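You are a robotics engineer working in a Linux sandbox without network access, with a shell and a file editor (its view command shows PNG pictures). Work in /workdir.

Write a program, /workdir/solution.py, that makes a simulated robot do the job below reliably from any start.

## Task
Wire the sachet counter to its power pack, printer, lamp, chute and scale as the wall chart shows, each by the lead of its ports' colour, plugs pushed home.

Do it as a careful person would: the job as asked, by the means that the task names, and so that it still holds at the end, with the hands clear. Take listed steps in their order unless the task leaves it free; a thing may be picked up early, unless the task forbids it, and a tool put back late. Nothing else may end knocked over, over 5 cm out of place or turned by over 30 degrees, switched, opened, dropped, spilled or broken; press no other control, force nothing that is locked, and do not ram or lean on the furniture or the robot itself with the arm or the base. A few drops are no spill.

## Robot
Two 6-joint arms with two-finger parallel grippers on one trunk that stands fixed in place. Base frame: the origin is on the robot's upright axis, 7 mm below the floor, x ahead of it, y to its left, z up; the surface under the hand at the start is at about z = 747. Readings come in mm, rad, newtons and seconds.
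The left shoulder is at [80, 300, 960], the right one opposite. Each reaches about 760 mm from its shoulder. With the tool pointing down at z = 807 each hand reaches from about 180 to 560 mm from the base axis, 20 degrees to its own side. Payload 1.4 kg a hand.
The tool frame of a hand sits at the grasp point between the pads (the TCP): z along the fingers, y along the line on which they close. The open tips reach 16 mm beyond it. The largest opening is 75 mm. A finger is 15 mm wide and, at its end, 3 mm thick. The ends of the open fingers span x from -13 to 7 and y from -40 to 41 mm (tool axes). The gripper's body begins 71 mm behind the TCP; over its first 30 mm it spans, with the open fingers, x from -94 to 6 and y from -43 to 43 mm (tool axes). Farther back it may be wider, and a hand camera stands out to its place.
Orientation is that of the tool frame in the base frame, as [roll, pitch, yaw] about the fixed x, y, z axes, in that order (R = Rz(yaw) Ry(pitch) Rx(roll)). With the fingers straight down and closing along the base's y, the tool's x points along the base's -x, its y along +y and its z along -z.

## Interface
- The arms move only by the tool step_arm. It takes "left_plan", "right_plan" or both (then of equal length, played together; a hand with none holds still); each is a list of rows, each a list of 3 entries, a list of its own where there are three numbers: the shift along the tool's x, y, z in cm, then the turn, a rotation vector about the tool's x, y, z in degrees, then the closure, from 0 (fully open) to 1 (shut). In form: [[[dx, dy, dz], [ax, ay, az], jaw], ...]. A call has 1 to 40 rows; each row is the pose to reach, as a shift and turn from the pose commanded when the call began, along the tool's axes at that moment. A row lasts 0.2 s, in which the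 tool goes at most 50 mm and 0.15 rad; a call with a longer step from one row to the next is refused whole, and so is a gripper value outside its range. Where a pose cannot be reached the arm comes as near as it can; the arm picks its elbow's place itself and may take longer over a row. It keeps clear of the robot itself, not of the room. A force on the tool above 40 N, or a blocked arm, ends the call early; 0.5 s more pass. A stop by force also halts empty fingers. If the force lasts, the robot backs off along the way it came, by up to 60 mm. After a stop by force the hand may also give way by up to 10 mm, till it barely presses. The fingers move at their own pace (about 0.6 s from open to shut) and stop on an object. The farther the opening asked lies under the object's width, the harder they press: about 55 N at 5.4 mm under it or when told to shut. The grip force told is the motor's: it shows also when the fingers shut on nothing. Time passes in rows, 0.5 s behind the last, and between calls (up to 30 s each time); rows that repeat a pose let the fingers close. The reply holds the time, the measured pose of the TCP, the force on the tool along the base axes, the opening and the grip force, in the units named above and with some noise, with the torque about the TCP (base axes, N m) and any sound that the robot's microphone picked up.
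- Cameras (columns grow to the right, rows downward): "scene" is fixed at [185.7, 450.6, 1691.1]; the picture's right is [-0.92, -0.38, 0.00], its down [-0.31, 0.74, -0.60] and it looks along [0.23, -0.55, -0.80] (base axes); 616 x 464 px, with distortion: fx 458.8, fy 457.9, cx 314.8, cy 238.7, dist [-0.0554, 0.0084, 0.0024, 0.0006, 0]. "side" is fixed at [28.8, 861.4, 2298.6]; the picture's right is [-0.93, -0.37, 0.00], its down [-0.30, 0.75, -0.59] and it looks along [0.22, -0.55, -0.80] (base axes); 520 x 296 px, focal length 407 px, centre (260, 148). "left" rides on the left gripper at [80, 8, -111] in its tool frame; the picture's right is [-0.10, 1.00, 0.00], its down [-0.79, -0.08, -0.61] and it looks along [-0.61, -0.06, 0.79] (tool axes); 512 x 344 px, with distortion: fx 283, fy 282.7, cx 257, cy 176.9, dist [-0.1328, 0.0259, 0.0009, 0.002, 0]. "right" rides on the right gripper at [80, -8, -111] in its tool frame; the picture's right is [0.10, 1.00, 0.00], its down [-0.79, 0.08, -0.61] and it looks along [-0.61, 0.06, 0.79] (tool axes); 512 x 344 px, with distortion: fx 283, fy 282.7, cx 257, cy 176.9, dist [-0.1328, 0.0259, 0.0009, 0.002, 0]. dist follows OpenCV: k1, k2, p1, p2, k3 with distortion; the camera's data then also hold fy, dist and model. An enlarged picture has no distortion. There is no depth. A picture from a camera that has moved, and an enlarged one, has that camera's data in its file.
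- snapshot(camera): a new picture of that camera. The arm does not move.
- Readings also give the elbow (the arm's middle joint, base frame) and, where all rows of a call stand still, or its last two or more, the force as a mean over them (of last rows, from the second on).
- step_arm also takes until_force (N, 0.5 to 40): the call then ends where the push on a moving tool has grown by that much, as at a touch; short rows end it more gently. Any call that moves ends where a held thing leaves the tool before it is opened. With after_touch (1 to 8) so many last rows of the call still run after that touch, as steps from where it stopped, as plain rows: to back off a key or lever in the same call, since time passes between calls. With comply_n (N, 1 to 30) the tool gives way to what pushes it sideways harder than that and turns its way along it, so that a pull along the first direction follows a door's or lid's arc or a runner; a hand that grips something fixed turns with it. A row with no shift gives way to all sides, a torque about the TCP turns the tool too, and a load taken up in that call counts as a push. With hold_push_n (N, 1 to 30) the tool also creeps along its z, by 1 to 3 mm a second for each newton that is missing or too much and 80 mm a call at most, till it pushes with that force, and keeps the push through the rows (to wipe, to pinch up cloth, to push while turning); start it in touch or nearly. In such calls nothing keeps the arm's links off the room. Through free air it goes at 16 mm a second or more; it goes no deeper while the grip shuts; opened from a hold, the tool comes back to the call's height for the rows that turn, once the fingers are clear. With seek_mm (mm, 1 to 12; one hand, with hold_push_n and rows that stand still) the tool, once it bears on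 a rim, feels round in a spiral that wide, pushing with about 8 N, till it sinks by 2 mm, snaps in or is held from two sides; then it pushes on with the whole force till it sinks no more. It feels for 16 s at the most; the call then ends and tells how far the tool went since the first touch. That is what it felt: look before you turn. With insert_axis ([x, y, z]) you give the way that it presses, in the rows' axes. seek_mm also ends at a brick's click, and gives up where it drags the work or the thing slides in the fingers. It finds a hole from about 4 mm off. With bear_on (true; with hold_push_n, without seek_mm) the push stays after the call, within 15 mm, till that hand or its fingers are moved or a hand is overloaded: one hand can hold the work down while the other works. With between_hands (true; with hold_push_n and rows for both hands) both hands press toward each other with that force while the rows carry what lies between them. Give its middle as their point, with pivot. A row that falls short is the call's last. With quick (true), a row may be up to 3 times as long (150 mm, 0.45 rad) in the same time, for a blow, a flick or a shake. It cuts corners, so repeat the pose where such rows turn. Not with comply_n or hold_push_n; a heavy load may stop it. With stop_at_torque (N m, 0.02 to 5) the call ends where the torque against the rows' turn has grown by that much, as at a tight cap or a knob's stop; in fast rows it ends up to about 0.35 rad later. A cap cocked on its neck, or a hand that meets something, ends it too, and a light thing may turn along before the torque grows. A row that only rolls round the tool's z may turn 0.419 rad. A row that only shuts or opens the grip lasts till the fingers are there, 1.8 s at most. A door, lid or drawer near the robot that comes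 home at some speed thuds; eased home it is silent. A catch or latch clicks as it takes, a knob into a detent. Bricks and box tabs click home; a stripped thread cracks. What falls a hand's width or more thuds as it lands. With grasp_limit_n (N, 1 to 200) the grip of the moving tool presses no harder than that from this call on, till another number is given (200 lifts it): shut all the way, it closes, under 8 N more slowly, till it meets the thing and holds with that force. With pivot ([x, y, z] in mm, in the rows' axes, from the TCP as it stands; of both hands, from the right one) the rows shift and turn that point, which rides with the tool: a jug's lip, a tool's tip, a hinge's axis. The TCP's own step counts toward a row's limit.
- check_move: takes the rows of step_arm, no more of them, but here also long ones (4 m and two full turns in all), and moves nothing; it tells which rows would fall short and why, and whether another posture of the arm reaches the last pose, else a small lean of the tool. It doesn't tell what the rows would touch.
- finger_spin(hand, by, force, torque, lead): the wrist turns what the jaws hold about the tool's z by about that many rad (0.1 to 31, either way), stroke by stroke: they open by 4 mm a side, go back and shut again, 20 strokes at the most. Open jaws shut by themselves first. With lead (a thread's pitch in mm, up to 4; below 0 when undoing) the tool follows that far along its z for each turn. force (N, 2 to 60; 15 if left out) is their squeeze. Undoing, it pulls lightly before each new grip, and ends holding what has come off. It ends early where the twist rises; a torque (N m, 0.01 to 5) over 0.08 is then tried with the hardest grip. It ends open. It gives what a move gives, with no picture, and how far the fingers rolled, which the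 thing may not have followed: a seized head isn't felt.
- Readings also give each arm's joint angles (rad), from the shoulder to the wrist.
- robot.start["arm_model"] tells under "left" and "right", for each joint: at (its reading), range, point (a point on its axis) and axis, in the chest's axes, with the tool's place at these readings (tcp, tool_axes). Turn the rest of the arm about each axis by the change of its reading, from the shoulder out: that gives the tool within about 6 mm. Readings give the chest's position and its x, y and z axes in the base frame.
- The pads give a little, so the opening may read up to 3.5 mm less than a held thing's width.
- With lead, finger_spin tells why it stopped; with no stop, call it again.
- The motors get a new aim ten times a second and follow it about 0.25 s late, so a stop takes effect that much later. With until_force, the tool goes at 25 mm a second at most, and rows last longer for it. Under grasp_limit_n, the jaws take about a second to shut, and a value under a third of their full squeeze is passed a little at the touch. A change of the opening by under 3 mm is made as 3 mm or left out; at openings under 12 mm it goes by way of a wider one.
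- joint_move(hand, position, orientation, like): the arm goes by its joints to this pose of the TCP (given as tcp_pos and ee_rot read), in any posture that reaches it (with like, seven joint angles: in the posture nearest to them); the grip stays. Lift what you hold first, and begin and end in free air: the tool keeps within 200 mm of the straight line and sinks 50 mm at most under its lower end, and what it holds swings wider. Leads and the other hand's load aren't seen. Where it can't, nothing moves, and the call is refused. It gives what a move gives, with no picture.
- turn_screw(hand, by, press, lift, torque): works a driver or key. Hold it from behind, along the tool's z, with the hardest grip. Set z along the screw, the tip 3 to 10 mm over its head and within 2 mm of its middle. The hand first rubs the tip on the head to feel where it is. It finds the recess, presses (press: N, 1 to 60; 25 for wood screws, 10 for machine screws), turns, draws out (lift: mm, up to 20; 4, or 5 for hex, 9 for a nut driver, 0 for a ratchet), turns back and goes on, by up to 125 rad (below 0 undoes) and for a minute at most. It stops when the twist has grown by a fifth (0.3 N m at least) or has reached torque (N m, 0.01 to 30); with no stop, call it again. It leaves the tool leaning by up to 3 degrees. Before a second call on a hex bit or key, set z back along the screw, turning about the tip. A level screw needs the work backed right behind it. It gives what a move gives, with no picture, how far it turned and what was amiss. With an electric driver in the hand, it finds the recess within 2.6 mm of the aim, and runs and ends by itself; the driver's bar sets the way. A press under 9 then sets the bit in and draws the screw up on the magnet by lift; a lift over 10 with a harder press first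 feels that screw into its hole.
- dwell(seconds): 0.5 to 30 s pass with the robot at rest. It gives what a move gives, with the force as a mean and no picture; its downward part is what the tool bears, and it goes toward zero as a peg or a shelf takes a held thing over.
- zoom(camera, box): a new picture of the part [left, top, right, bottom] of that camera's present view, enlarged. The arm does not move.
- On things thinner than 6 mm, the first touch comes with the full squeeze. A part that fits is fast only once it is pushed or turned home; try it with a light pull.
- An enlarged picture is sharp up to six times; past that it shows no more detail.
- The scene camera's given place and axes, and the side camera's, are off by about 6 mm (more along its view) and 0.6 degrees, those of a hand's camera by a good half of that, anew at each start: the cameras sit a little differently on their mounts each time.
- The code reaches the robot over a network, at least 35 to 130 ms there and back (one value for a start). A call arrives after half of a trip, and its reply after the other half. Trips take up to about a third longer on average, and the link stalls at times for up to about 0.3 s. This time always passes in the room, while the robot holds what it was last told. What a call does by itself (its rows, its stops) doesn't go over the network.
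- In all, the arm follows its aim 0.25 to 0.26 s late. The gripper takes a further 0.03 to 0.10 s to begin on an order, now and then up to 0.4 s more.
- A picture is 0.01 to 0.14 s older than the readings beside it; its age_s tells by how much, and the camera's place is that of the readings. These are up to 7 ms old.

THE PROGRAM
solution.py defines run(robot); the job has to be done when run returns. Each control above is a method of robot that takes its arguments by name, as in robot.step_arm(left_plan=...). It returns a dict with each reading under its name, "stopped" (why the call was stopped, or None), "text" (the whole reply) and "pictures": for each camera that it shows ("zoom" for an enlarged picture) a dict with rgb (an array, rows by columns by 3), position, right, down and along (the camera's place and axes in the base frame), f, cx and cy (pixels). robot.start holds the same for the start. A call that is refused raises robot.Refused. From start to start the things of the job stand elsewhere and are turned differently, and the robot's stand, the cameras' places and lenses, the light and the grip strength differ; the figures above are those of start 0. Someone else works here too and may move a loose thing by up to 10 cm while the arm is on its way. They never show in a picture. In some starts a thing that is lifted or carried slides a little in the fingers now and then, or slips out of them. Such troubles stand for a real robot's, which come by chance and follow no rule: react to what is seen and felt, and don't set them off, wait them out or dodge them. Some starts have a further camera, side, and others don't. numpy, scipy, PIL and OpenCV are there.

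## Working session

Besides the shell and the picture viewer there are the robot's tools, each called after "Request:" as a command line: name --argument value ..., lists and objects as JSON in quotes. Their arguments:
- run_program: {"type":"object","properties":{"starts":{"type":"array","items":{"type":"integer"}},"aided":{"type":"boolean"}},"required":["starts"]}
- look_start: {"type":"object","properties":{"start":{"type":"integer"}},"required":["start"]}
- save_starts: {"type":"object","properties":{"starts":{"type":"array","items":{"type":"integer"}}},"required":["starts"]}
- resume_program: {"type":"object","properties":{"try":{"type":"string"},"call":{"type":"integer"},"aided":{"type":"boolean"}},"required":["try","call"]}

Start 0 reads:
t: 0.0
left_tcp_pos: [397.3, 296.6, 885.7]
left_ee_rot: [-3.129, 0.007, 3.129]
left_wrist_force: [0.2, 0.5, -1.4]
left_torque: [-0.02, 0.0, 0.01]
left_width: 75.0
left_gripper_force: 0.0
left_joint angles: [0.005, 0.461, 0.0, 1.634, 1.042, 1.559, -0.007]
left_elbow: [196.9, 299.0, 1196.1]
right_tcp_pos: [306.8, -303.5, 884.1]
right_ee_rot: [-3.131, 0.009, -3.138]
right_wrist_force: [0.2, 0.4, 0.3]
right_torque: [-0.01, -0.03, 0.0]
right_width: 75.0
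right_gripper_force: 0.1
right_joint angles: [-0.005, 0.136, 0.0, 2.068, 0.929, 1.581, -0.009]
right_elbow: [116.1, -299.9, 1221.9]
chest position: [0.1, -0.1, 960.0]
chest axes: [[1.0, 0.0, 0.0], [0.0, 1.0, 0.0], [0.0, 0.0, 1.0]]
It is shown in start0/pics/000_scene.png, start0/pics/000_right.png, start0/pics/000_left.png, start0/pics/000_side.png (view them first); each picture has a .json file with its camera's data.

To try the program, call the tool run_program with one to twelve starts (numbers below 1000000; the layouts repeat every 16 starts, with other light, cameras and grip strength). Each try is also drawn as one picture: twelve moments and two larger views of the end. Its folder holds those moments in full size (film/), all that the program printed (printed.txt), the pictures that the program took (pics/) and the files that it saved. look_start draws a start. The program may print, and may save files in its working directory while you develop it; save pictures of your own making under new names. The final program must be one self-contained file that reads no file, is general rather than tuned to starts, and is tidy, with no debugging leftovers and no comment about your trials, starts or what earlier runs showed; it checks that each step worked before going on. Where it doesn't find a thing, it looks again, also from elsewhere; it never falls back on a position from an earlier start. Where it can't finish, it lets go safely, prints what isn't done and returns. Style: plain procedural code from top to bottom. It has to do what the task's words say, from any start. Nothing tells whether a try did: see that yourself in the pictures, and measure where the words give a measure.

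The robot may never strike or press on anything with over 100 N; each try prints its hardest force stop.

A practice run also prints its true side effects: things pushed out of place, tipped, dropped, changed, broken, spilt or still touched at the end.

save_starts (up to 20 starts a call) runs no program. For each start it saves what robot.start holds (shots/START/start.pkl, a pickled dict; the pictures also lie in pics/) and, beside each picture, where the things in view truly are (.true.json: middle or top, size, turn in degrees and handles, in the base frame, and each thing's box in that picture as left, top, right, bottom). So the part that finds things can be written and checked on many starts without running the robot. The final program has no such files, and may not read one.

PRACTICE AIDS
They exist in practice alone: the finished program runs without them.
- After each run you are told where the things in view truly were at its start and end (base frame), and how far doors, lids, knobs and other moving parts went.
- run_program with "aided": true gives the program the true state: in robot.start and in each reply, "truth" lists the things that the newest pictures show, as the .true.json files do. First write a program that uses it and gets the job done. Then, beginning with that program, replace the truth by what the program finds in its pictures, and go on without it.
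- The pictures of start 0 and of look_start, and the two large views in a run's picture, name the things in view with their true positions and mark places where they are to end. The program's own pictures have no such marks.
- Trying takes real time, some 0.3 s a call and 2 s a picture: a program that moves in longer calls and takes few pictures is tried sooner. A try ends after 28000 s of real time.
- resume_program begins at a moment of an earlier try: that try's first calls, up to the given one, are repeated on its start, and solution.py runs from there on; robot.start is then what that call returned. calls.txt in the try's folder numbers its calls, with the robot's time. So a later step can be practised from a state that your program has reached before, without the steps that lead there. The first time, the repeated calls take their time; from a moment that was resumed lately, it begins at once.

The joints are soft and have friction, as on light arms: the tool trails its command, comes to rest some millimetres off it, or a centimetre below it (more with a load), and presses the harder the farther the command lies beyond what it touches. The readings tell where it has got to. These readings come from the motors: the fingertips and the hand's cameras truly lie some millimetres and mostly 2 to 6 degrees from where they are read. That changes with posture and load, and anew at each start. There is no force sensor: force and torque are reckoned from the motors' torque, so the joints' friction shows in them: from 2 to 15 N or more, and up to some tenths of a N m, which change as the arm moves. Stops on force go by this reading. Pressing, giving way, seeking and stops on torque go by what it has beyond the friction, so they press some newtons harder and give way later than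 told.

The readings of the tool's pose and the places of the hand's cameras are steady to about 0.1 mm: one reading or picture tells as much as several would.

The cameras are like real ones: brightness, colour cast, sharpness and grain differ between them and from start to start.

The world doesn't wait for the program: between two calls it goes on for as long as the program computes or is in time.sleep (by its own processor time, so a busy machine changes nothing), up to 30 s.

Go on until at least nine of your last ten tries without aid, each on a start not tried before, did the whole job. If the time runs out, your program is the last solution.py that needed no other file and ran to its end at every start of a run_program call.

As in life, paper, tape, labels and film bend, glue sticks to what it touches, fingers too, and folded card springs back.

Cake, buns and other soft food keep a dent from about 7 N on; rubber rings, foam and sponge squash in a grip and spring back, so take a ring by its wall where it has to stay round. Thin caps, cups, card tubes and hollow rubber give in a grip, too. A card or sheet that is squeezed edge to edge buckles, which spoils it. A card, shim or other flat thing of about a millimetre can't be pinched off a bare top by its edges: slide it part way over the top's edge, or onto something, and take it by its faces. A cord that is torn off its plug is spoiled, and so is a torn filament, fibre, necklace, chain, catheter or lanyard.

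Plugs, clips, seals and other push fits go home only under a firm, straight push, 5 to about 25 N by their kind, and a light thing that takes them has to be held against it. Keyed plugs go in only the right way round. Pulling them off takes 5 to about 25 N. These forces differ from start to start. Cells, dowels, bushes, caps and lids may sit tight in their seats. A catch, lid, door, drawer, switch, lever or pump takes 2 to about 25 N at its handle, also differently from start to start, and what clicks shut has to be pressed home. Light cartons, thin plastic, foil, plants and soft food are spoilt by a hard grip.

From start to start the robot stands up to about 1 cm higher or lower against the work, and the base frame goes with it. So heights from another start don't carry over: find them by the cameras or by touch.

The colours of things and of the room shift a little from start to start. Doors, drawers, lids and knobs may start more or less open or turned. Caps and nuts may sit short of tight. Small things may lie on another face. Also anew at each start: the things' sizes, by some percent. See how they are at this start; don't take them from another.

```bash
cd /workdir && ls -laR . | head -50 && cat start0/pics/*.json && nproc && free -g
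```

```text
.:
total 16
drwxr-xr-x  4 agent agent 4096 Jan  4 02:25 .
drwxr-xr-x 22 root  root  4096 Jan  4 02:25 ..
drwxr-xr-x  2 agent agent 4096 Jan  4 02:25 pics
drwxr-xr-x  3 agent agent 4096 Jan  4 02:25 start0

./pics:
total 8
drwxr-xr-x 2 agent agent 4096 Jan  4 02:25 .
drwxr-xr-x 4 agent agent 4096 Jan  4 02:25 ..

./start0:
total 12
drwxr-xr-x 3 agent agent 4096 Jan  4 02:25 .
drwxr-xr-x 4 agent agent 4096 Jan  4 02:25 ..
drwxr-xr-x 2 agent agent 4096 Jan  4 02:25 pics

./start0/pics:
total 1156
drwxr-xr-x 2 agent agent   4096 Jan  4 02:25 .
drwxr-xr-x 3 agent agent   4096 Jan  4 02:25 ..
-rw-r--r-- 1 agent agent    274 Jan  1  1970 000_left.json
-rw-r--r-- 1 agent agent 272234 Jan  1  1970 000_left.png
-rw-r--r-- 1 agent agent    273 Jan  1  1970 000_right.json
-rw-r--r-- 1 agent agent 248396 Jan  1  1970 000_right.png
-rw-r--r-- 1 agent agent    273 Jan  1  1970 000_scene.json
-rw-r--r-- 1 agent agent 387270 Jan  1  1970 000_scene.png
-rw-r--r-- 1 agent agent    196 Jan  1  1970 000_side.json
-rw-r--r-- 1 agent agent 244693 Jan  1  1970 000_side.png
{"position": [316.3, 306.7, 995.3], "right": [0.1096, 0.9939, -0.0112], "down": [0.7828, -0.0793, 0.6173], "along": [0.6126, -0.0764, -0.7867], "f": 283.0, "cx": 257.0, "cy": 176.9, "fy": 282.7, "dist": [-0.1328, 0.0259, 0.0009, 0.002, 0], "model": "radial", "age_s": 0.049}{"position": [226.9, -311.7, 996.0], "right": [-0.101, 0.9948, -0.0112], "down": [0.7818, 0.0863, 0.6174], "along": [0.6152, 0.0536, -0.7865], "f": 283.0, "cx": 257.0, "cy": 176.9, "fy": 282.7, "dist": [-0.1328, 0.0259, 0.0009, 0.002, 0], "model": "radial", "age_s": 0.036}{"position": [185.7, 450.6, 1691.1], "right": [-0.924, -0.3824, 0.0], "down": [-0.3065, 0.7406, -0.598], "along": [0.2286, -0.5525, -0.8015], "f": 458.8, "cx": 314.8, "cy": 238.7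, "fy": 457.9, "dist": [-0.0554, 0.0084, 0.0024, 0.0006, 0], "model": "radial", "age_s": 0.038}{"position": [28.8, 861.4, 2298.6], "right": [-0.9274, -0.3741, 0.0], "down": [-0.3007, 0.7456, -0.5947], "along": [0.2225, -0.5515, -0.8039], "f": 406.6, "cx": 260.0, "cy": 148.0, "age_s": 0.047}2
               total        used        free      shared  buff/cache   available
Mem:               3           0           3           0           0           3
Swap:              0           0           0
```

View /workdir/start0/pics/000_scene.png

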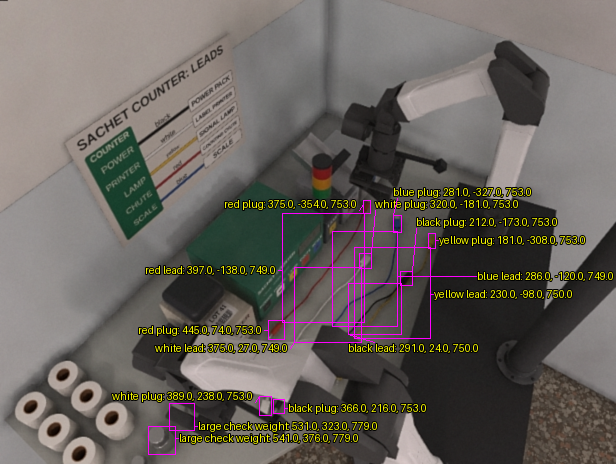

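View /workdir/start0/pics/000_right.png

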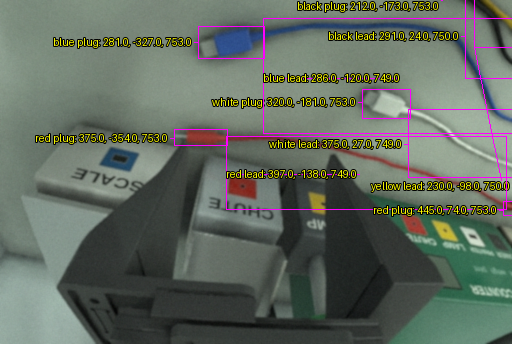

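View /workdir/start0/pics/000_left.png

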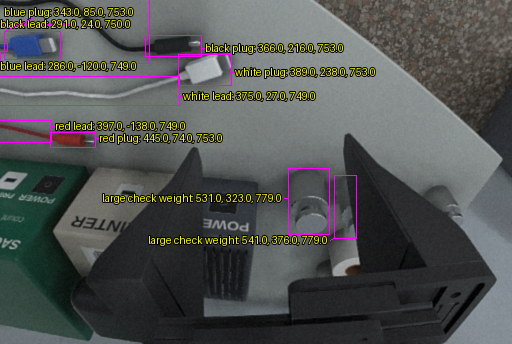

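View /workdir/start0/pics/000_side.png

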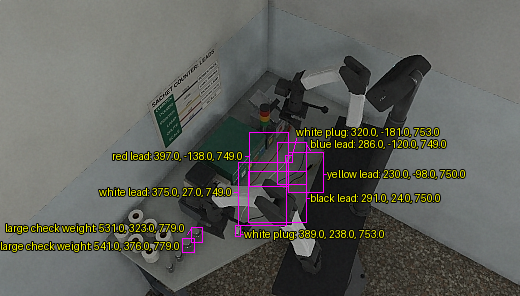

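Request:
save_starts --starts '[0,1,2,3,4,5,6,7,8,9,10,11,12,13,14,15]'

```text
shots/0: start.pkl, pics/000_scene.true.json, pics/000_right.true.json, pics/000_left.true.json, pics/000_side.true.json
shots/1: start.pkl, pics/000_scene.true.json, pics/000_right.true.json, pics/000_left.true.json, pics/000_side.true.json
shots/2: start.pkl, pics/000_scene.true.json, pics/000_right.true.json, pics/000_left.true.json, pics/000_side.true.json
shots/3: start.pkl, pics/000_scene.true.json, pics/000_right.true.json, pics/000_left.true.json, pics/000_side.true.json
shots/4: start.pkl, pics/000_scene.true.json, pics/000_right.true.json, pics/000_left.true.json, pics/000_side.true.json
shots/5: start.pkl, pics/000_scene.true.json, pics/000_right.true.json, pics/000_left.true.json, pics/000_side.true.json
shots/6: start.pkl, pics/000_scene.true.json, pics/000_right.true.json, pics/000_left.true.json, pics/000_side.true.json
shots/7: start.pkl, pics/000_scene.true.json, pics/000_right.true.json, pics/000_left.true.json, pics/000_side.true.json
shots/8: start.pkl, pics/000_scene.true.json, pics/000_right.true.json, pics/000_left.true.json, pics/000_side.true.json
shots/9: start.pkl, pics/000_scene.true.json, pics/000_right.true.json, pics/000_left.true.json, pics/000_side.true.json
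shots/10: start.pkl, pics/000_scene.true.json, pics/000_right.true.json, pics/000_left.true.json, pics/000_side.true.json
shots/11: start.pkl, pics/000_scene.true.json, pics/000_right.true.json, pics/000_left.true.json, pics/000_side.true.json
shots/12: start.pkl, pics/000_scene.true.json, pics/000_right.true.json, pics/000_left.true.json, pics/000_side.true.json
shots/13: start.pkl, pics/000_scene.true.json, pics/000_right.true.json, pics/000_left.true.json, pics/000_side.true.json
shots/14: start.pkl, pics/000_scene.true.json, pics/000_right.true.json, pics/000_left.true.json, pics/000_side.true.json
shots/15: start.pkl, pics/000_scene.true.json, pics/000_right.true.json, pics/000_left.true.json, pics/000_side.true.json
```

Request:
look_start --start 1

```text
t: 0.0
left_tcp_pos: [276.2, 446.0, 1023.7]
left_ee_rot: [3.126, -0.003, -3.138]
left_wrist_force: [0.2, 0.1, 0.1]
left_torque: [0.02, 0.02, 0.01]
left_width: 75.1
left_gripper_force: 0.0
left_joint angles: [-0.503, 0.106, 0.0, 1.539, 1.491, 1.587, -0.499]
left_elbow: [101.9, 323.1, 1222.2]
right_tcp_pos: [249.5, -479.0, 1026.8]
right_ee_rot: [-3.137, 0.005, 3.138]
right_wrist_force: [-0.4, 0.6, -0.7]
right_torque: [-0.02, 0.02, 0.01]
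right_width: 75.1
right_gripper_force: 0.1
right_joint angles: [-0.653, 0.091, 0.0, 1.545, 1.499, 1.573, -0.649]
right_elbow: [95.0, -327.0, 1223.1]
chest position: [0.1, -0.1, 959.9]
chest axes: [[1.0, -0.0002, 0.0], [0.0002, 1.0, 0.0], [0.0, 0.0, 1.0]]
pictures: runs/002_start1/pics/000_scene.png, runs/002_start1/pics/000_right.png, runs/002_start1/pics/000_left.png, runs/002_start1/pics/000_side.png
```

```bash
cd /workdir && ls shots/0 shots/0/pics && cat shots/0/pics/000_scene.true.json && python3 -c "
import pickle
d=pickle.load(open('shots/0/start.pkl','rb'))
for k,v in d.items():
    if k=='pictures':
        for c,p in v.items(): print(c,{a:(b if a!='rgb' else b.shape) for a,b in p.items()})
    else: print(k,v)
"; python3 -c "import cv2,scipy,numpy,sys;print(cv2.__version__,scipy.__version__,numpy.__version__,sys.version)"; pip list 2>/dev/null
```

```text
shots/0:
pics
start.pkl

shots/0/pics:
000_left.json
000_left.png
000_left.true.json
000_right.json
000_right.png
000_right.true.json
000_scene.json
000_scene.png
000_scene.true.json
000_side.json
000_side.png
000_side.true.json
{"time_s": 0.0, "things": [{"name": "black lead", "centre": [291.0, 24.0, 750.0], "corners": [[366.0, 195.0, 753.0], [220.0, -152.0, 753.0], [220.0, -152.0, 753.0], [366.0, 195.0, 753.0]], "top_z": 753.0, "box": [348, 283, 401, 334]}, {"name": "black plug", "centre": [366.0, 216.0, 753.0], "size": [13.0, 13.0, 48.0], "yaw": -2.0, "tilt": 90, "foot_top_z": [746.0, 761.0], "box": [273, 399, 284, 413]}, {"name": "black plug", "centre": [212.0, -173.0, 753.0], "size": [13.0, 13.0, 48.0], "yaw": 161.0, "tilt": 90, "foot_top_z": [746.0, 761.0], "box": [400, 271, 412, 285]}, {"name": "white lead", "centre": [375.0, 27.0, 749.0], "corners": [[394.0, 217.0, 753.0], [394.0, 217.0, 753.0], [324.0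, -160.0, 753.0], [324.0, -160.0, 753.0]], "top_z": 753.0, "box": [294, 267, 361, 342]}, {"name": "white plug", "centre": [389.0, 238.0, 753.0], "size": [17.0, 13.0, 47.0], "yaw": 11.0, "tilt": 90, "foot_top_z": [747.0, 760.0], "box": [259, 396, 271, 415]}, {"name": "white plug", "centre": [320.0, -181.0, 753.0], "size": [17.0, 13.0, 47.0], "yaw": 169.0, "tilt": 90, "foot_top_z": [747.0, 760.0], "box": [359, 253, 371, 268]}, {"name": "yellow lead", "centre": [230.0, -98.0, 750.0], "corners": [[276.0, 88.0, 753.0], [182.0, -284.0, 753.0], [182.0, -284.0, 753.0], [276.0, 88.0, 753.0]], "top_z": 753.0, "box": [354, 247, 430, 338]}, {"name": "yellow plug", "centre": [181.0, -308.0, 753.0], "size": [13.0, 13.0, 52.0], "yaw": 180.0, "tilt": 90, "foot_top_z": [746.0, 761.0], "box": [428, 233, 435, 248]}, {"name": "red lead", "centre": [397.0, -138.0, 749.0], "corners": [[439.0, 51.0, 753.0], [439.0, 51.0, 753.0], [375.0, -330.0, 753.0], [375.0, -330.0, 753.0]], "top_z": 753.0, "box": [282, 213, 364, 322]}, {"name": "red plug", "centre": [445.0, 74.0, 753.0], "size": [13.0, 13.0, 52.0], "yaw": -13.0, "tilt": 90, "foot_top_z": [746.0, 761.0], "box": [268, 320, 284, 339]}, {"name": "red plug", "centre": [375.0, -354.0, 753.0], "size": [13.0, 13.0, 52.0], "yaw": -180.0, "tilt": 90, "foot_top_z": [746.0, 761.0], "box": [363, 200, 370, 213]}, {"name": "blue lead", "centre": [286.0, -120.0, 749.0], "corners": [[340.0, 61.0, 753.0], [340.0, 61.0, 753.0], [274.0, -304.0, 753.0], [274.0, -304.0, 753.0]], "top_z": 753.0, "box": [332, 231, 397, 326]}, {"name": "blue plug", "centre": [343.0, 85.0, 753.0], "size": [17.0, 13.0, 51.0], "yaw": -8.0, "tilt": 90, "foot_top_z": [747.0, 760.0]}, {"name": "blue plug", "centre": [281.0, -327.0, 753.0], "size": [17.0, 13.0, 51.0], "yaw": -162.0, "tilt":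 90, "foot_top_z": [747.0, 760.0], "box": [393, 215, 401, 232]}, {"name": "large check weight", "centre": [531.0, 323.0, 779.0], "size": [39.0, 39.0, 64.0], "yaw": -12.0, "tilt": 0, "foot_top_z": [747.0, 811.0], "box": [169, 403, 194, 430]}, {"name": "large check weight", "centre": [541.0, 376.0, 779.0], "size": [39.0, 39.0, 64.0], "yaw": -12.0, "tilt": 0, "foot_top_z": [747.0, 811.0], "box": [148, 426, 175, 454]}]}stopped None
text t: 0.0
left_tcp_pos: [397.3, 296.6, 885.7]
left_ee_rot: [-3.129, 0.007, 3.129]
left_wrist_force: [0.2, 0.5, -1.4]
left_torque: [-0.02, 0.0, 0.01]
left_width: 75.0
left_gripper_force: 0.0
left_joint angles: [0.005, 0.461, 0.0, 1.634, 1.042, 1.559, -0.007]
left_elbow: [196.9, 299.0, 1196.1]
right_tcp_pos: [306.8, -303.5, 884.1]
right_ee_rot: [-3.131, 0.009, -3.138]
right_wrist_force: [0.2, 0.4, 0.3]
right_torque: [-0.01, -0.03, 0.0]
right_width: 75.0
right_gripper_force: 0.1
right_joint angles: [-0.005, 0.136, 0.0, 2.068, 0.929, 1.581, -0.009]
right_elbow: [116.1, -299.9, 1221.9]
chest position: [0.1, -0.1, 960.0]
chest axes: [[1.0, 0.0, 0.0], [0.0, 1.0, 0.0], [0.0, 0.0, 1.0]]
t 0.0
left_tcp_pos [397.3, 296.6, 885.7]
left_ee_rot [-3.129, 0.007, 3.129]
left_wrist_force [0.2, 0.5, -1.4]
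left_torque [-0.02, 0.0, 0.01]
left_width 75.0
left_gripper_force 0.0
left_joint angles [0.005, 0.461, 0.0, 1.634, 1.042, 1.559, -0.007]
left_elbow [196.9, 299.0, 1196.1]
right_tcp_pos [306.8, -303.5, 884.1]
right_ee_rot [-3.131, 0.009, -3.138]
right_wrist_force [0.2, 0.4, 0.3]
right_torque [-0.01, -0.03, 0.0]
right_width 75.0
right_gripper_force 0.1
right_joint angles [-0.005, 0.136, 0.0, 2.068, 0.929, 1.581, -0.009]
right_elbow [116.1, -299.9, 1221.9]
chest position [0.1, -0.1, 960.0]
chest axes [[1.0, 0.0, 0.0], [0.0, 1.0, 0.0], [0.0, 0.0, 1.0]]
scene {'position': array([ 185.7,  450.6, 1691.1]), 'right': array([-0.924 , -0.3824,  0.    ]), 'down': array([-0.3065,  0.7406, -0.598 ]), 'along': array([ 0.2286, -0.5525, -0.8015]), 'f': 458.8, 'cx': 314.8, 'cy': 238.7, 'fy': 457.9, 'dist': array([-0.0554,  0.0084,  0.0024,  0.0006,  0.    ]), 'model': 'radial', 'age_s': 0.038, 'rgb': (464, 616, 3)}
right {'position': array([ 226.9, -311.7,  996. ]), 'right': array([-0.101 ,  0.9948, -0.0112]), 'down': array([0.7818, 0.0863, 0.6174]), 'along': array([ 0.6152,  0.0536, -0.7865]), 'f': 283.0, 'cx': 257.0, 'cy': 176.9, 'fy': 282.7, 'dist': array([-0.1328,  0.0259,  0.0009,  0.002 ,  0.    ]), 'model': 'radial', 'age_s': 0.036, 'rgb': (344, 512, 3)}
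left {'position': array([316.3, 306.7, 995.3]), 'right': array([ 0.1096,  0.9939, -0.0112]), 'down': array([ 0.7828, -0.0793,  0.6173]), 'along': array([ 0.6126, -0.0764, -0.7867]), 'f': 283.0, 'cx': 257.0, 'cy': 176.9, 'fy': 282.7, 'dist': array([-0.1328,  0.0259,  0.0009,  0.002 ,  0.    ]), 'model': 'radial', 'age_s': 0.049, 'rgb': (344, 512, 3)}
side {'position': array([  28.8,  861.4, 2298.6]), 'right': array([-0.9274, -0.3741,  0.    ]), 'down': array([-0.3007,  0.7456, -0.5947]), 'along': array([ 0.2225, -0.5515, -0.8039]), 'f': 406.6, 'cx': 260.0, 'cy': 148.0, 'age_s': 0.047, 'rgb': (296, 520, 3)}
arm_model {'left': {'at': [0.00541, 0.46094, 0.0, 1.63293, 1.04161, 1.55875, -0.00681], 'range': [[-2.58309, 3.01942], [-1.53589, 2.05949], [0.0, 0.0], [0.03491, 3.05433], [-1.53589, 1.53589], [0.03491, 3.10669], [-2.05949, 2.05949]], 'point': [[60.0, 300.0, -40.9], [80.0, 299.9, 0.0], [80.0, 299.9, 0.0], [197.4, 299.2, 236.5], [439.6, 297.9, 166.1], [479.6, 297.7, 92.3], [440.3, 297.5, 56.8]], 'axis': [[0.0, 0.0, -1.0], [0.0054, 1.0, 0.0], [0.0, 0.0, 0.0], [0.0054, 1.0, 0.0], [0.0054, 1.0, 0.0], [1.0, -0.0054, 0.0061], [-0.0061, 0.0121, 0.9999]], 'slides': [False, False, False, False, False, False, False], 'tcp': [397.1, 296.5, -74.5], 'tool_axes': [[-0.9999, 0.0123, -0.0062], [0.0124, 0.9999, -0.012], [0.0061, -0.0121, -0.9999]]}, 'right': {'at': [-0.00541, 0.13631, 0.0, 2.06839, 0.92834, 1.58127, -0.0089], 'range': [[-2.58309, 3.01942], [-1.53589, 2.05949], [0.0, 0.0], [0.03491, 3.05433], [-1.53589, 1.53589], [0.03491, 3.10669], [-2.05949, 2.05949]], 'point': [[60.0, -300.0, -40.9], [80.0, -300.1, 0.0], [80.0, -300.1, 0.0], [115.9, -300.3, 261.6], [348.8, -301.5, 164.8], [388.9, -301.8, 91.2], [349.8, -301.9, 55.5]], 'axis': [[0.0, 0.0, 1.0], [0.0053, 1.0, 0.0], [0.0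, 0.0, 0.0], [0.0053, 1.0, 0.0], [0.0053, 1.0, 0.0], [-1.0, 0.0053, -0.0087], [0.0087, -0.0106, -0.9999]], 'slides': [False, False, False, False, False, False, False], 'tcp': [306.9, -303.5, -75.8], 'tool_axes': [[-1.0, -0.0035, -0.0086], [-0.0034, 0.9999, -0.0106], [0.0087, -0.0106, -0.9999]]}}
4.12.0 1.16.1 2.3.5 3.13.15 (main, Aug  5 2026, 12:25:43) [GCC 15.3.0]
```

```bash
cd /workdir && mkdir -p v && python3 -c "
import pickle,cv2,numpy as np
for grp in range(4):
    ims=[]
    for s in range(grp*4,grp*4+4):
        d=pickle.load(open(f'shots/{s}/start.pkl','rb'))
        p=d['pictures']['scene']
        im=p['rgb'][:,:,::-1].copy()
        print(s,list(d['pictures']),p['position'],p['along'],p['f'],im.shape,d['left_tcp_pos'],d['right_tcp_pos'],d['pictures']['left']['f'],d['pictures']['left']['rgb'].shape)
        im=cv2.resize(im,(924,696),interpolation=cv2.INTER_CUBIC)
        cv2.putText(im,str(s),(10,30),0,1,(0,255,255),2)
        ims.append(im)
    cv2.imwrite(f'v/scene{grp}.png',np.vstack([np.hstack(ims[:2]),np.hstack(ims[2:])]))
"; python3 -c "help('modules')" 2>/dev/null | head -80; which gcc g++ cc clang
```

```text
0 ['scene', 'right', 'left', 'side'] [ 185.7  450.6 1691.1] [ 0.2286 -0.5525 -0.8015] 458.8 (464, 616, 3) [397.3, 296.6, 885.7] [306.8, -303.5, 884.1] 283.0 (344, 512, 3)
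1 ['scene', 'right', 'left', 'side'] [  48.6  492.6 1672.7] [ 0.4    -0.4769 -0.7827] 428.0 (464, 616, 3) [276.2, 446.0, 1023.7] [249.5, -479.0, 1026.8] 283.0 (344, 512, 3)
2 ['scene', 'right', 'left', 'side'] [-419.2 1622.  2021.9] [ 0.3906 -0.7654 -0.5114] 603.1 (464, 616, 3) [307.2, 301.2, 1031.3] [239.8, -485.1, 1031.6] 283.0 (344, 512, 3)
3 ['scene', 'right', 'left', 'side'] [  78.4  380.5 1702.1] [ 0.3881 -0.4358 -0.812 ] 468.7 (464, 616, 3) [397.9, 300.3, 885.3] [243.8, -473.0, 1033.7] 283.0 (344, 512, 3)
4 ['scene', 'right', 'left', 'side'] [   2.3  834.5 1847.1] [ 0.3272 -0.5907 -0.7376] 603.1 (464, 616, 3) [250.9, 105.2, 1031.6] [397.4, -297.1, 885.1] 283.0 (344, 512, 3)
5 ['scene', 'right', 'left', 'side'] [ 160.7  104.5 1813. ] [ 0.3233 -0.1662 -0.9316] 391.0 (464, 616, 3) [396.7, 300.5, 885.5] [398.2, -300.0, 884.4] 283.0 (344, 512, 3)
6 ['scene', 'right', 'left', 'side'] [-1113.7  1105.   2003. ] [ 0.7339 -0.4741 -0.4865] 603.1 (464, 616, 3) [389.2, 297.3, 891.0] [399.4, -300.7, 884.8] 283.0 (344, 512, 3)
7 ['scene', 'right', 'left', 'side'] [ 188.2 -182.  1827.1] [ 0.3044  0.3337 -0.8922] 412.0 (464, 616, 3) [399.1, 301.6, 884.3] [398.5, -304.6, 884.7] 283.0 (344, 512, 3)
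8 ['scene', 'right', 'left', 'side'] [  39.   700.1 1390.5] [ 0.3931 -0.7458 -0.5378] 480.5 (464, 616, 3) [306.3, 300.7, 1032.2] [276.2, -186.7, 1033.0] 283.0 (344, 512, 3)
9 ['scene', 'right', 'left', 'side'] [-263.6 1191.7 1964.6] [ 0.4352 -0.6487 -0.6244] 603.1 (464, 616, 3) [318.1, 234.8, 1030.4] [394.0, -300.4, 884.7] 283.0 (344, 512, 3)
10 ['scene', 'right', 'left', 'side'] [  88.4 1105.2 1554.3] [ 0.2773 -0.8079 -0.5199] 603.1 (464, 616, 3) [298.9, 155.5, 1025.9] [259.9, -90.6, 1025.6] 283.0 (344, 512, 3)
11 ['scene', 'right', 'left', 'side'] [ 187.3   93.8 1821.9] [ 0.3346 -0.0945 -0.9376] 377.9 (464, 616, 3) [393.5, 303.1, 889.3] [399.5, -299.7, 884.9] 283.0 (344, 512, 3)
12 ['scene', 'right', 'left', 'side'] [-125.2  502.8 1965.4] [ 0.4423 -0.4296 -0.7873] 603.1 (464, 616, 3) [400.7, 300.7, 886.2] [398.1, -300.4, 884.5] 283.0 (344, 512, 3)
13 ['scene', 'right', 'left', 'side'] [  97.6  710.5 1524.6] [ 0.4372 -0.5788 -0.6883] 440.4 (464, 616, 3) [242.0, 123.9, 1032.0] [399.0, -302.8, 885.0] 283.0 (344, 512, 3)
14 ['scene', 'right', 'left', 'side'] [ 143.3  989.5 1642.5] [ 0.2042 -0.7914 -0.5762] 603.1 (464, 616, 3) [398.4, 300.1, 887.1] [398.8, -300.7, 885.7] 283.0 (344, 512, 3)
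15 ['scene', 'right', 'left', 'side'] [ 124.6  454.1 1671.6] [ 0.3281 -0.5116 -0.7941] 457.5 (464, 616, 3) [398.7, 302.6, 885.8] [398.9, -299.9, 884.5] 283.0 (344, 512, 3)

Please wait a moment while I gather a list of all available modules...

OpenGL              _stat               fcntl               readline
PIL                 _statistics         filecmp             reprlib
__future__          _string             fileinput           resource
__hello__           _strptime           fnmatch             rlcompleter
__phello__          _struct             fractions           robot_link
_abc                _suggestions        fsspec              runpy
_aix_support        _symtable           ftplib              sched
_android_support    _sysconfig          functools           scipy
_apple_support      _sysconfigdata__linux_x86_64-linux-gnu gc                  secrets
_ast                _testbuffer         genericpath         select
_asyncio            _testcapi           getopt              selectors
_bisect             _testclinic         getpass             shelve
_blake2             _testclinic_limited gettext             shlex
_bz2                _testexternalinspection glfw                shutil
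_codecs             _testimportmultiple glob                signal
_codecs_cn          _testinternalcapi   graphlib            site
_codecs_hk          _testlimitedcapi    grp                 smtplib
_codecs_iso2022     _testmultiphase     gzip                socket
_codecs_jp          _testsinglephase    hashlib             socketserver
_codecs_kr          _thread             heapq               sqlite3
_codecs_tw          _threading_local    hmac                sre_compile
_collections        _tokenize           html                sre_constants
_collections_abc    _tracemalloc        http                sre_parse
_colorize           _typing             idlelib             ssl
_compat_pickle      _uuid               imaplib             stat
_compression        _warnings           importlib           statistics
_contextvars        _weakref            importlib_resources string
_csv                _weakrefset         inspect             stringprep
_ctypes             _xxtestfuzz         io                  struct
_ctypes_test        _zoneinfo           ipaddress           subprocess
_curses             abc                 itertools           symtable
_curses_panel       absl                json                sys
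_datetime           antigravity         keyword             sysconfig
_dbm                argparse            linecache           syslog
_decimal            array               locale              tabnanny
_elementtree        ast                 logging             tarfile
_functools          asyncio             lzma                tempfile
_gdbm               atexit              mailbox             termios
_hashlib            base64              marshal             test
_heapq              bdb                 math                textwrap
_imp                binascii            mimetypes           this
_interpchannels     bisect              mmap                threading
_interpqueues       builtins            modulefinder        time
_interpreters       bz2                 mujoco              timeit
_io                 cProfile            multiprocessing     tkinter
_ios_support        calendar            netrc               token
_json               cmath               ntpath              tokenize
_locale             cmd                 nturl2path          tomllib
_lsprof             code                numbers             trace
_lzma               codecs              numpy               traceback
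_markupbase         codeop              opcode              tracemalloc
_md5                collections         operator            tty
_multibytecodec     colorsys            optparse            turtle
_multiprocessing    compileall          os                  turtledemo
_opcode             concurrent          pathlib             types
_opcode_metadata    configparser        pdb                 typing
_operator           contextlib          pickle              typing_extensions
_osx_support        contextvars         pickletools         unicodedata
_pickle             copy                pkgutil             unittest
_posixshmem         copyreg             platform            urllib
_posixsubprocess    csv                 plistlib            uuid
_py_abc             ctypes              poplib              venv
_pydatetime         curses              posix               warnings
_pydecimal          cv2                 posixpath           wave
_pyio               dataclasses         pprint              weakref
_pylong             datetime            profile             webbrowser
_pyrepl             dbm                 pstats              wsgiref
_queue              decimal             pty                 xml
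_random             difflib             pwd                 xmlrpc
_sha1               dis                 py_compile          xxlimited
_sha2               doctest             pyclbr              xxlimited_35
_sha3               email               pydoc               xxsubtype
_signal             encodings           pydoc_data          zipapp
_sitebuiltins       ensurepip           pyexpat             zipfile
_socket             enum                queue               zipimport
_sqlite3            errno               quopri              zipp
_sre                etils               random              zlibwhich: no gcc in (/usr/local/sbin:/usr/local/bin:/usr/sbin:/usr/bin:/sbin:/bin)
which: no g++ in (/usr/local/sbin:/usr/local/bin:/usr/sbin:/usr/bin:/sbin:/bin)
which: no cc in (/usr/local/sbin:/usr/local/bin:/usr/sbin:/usr/bin:/sbin:/bin)
which: no clang in (/usr/local/sbin:/usr/local/bin:/usr/sbin:/usr/bin:/sbin:/bin)
```

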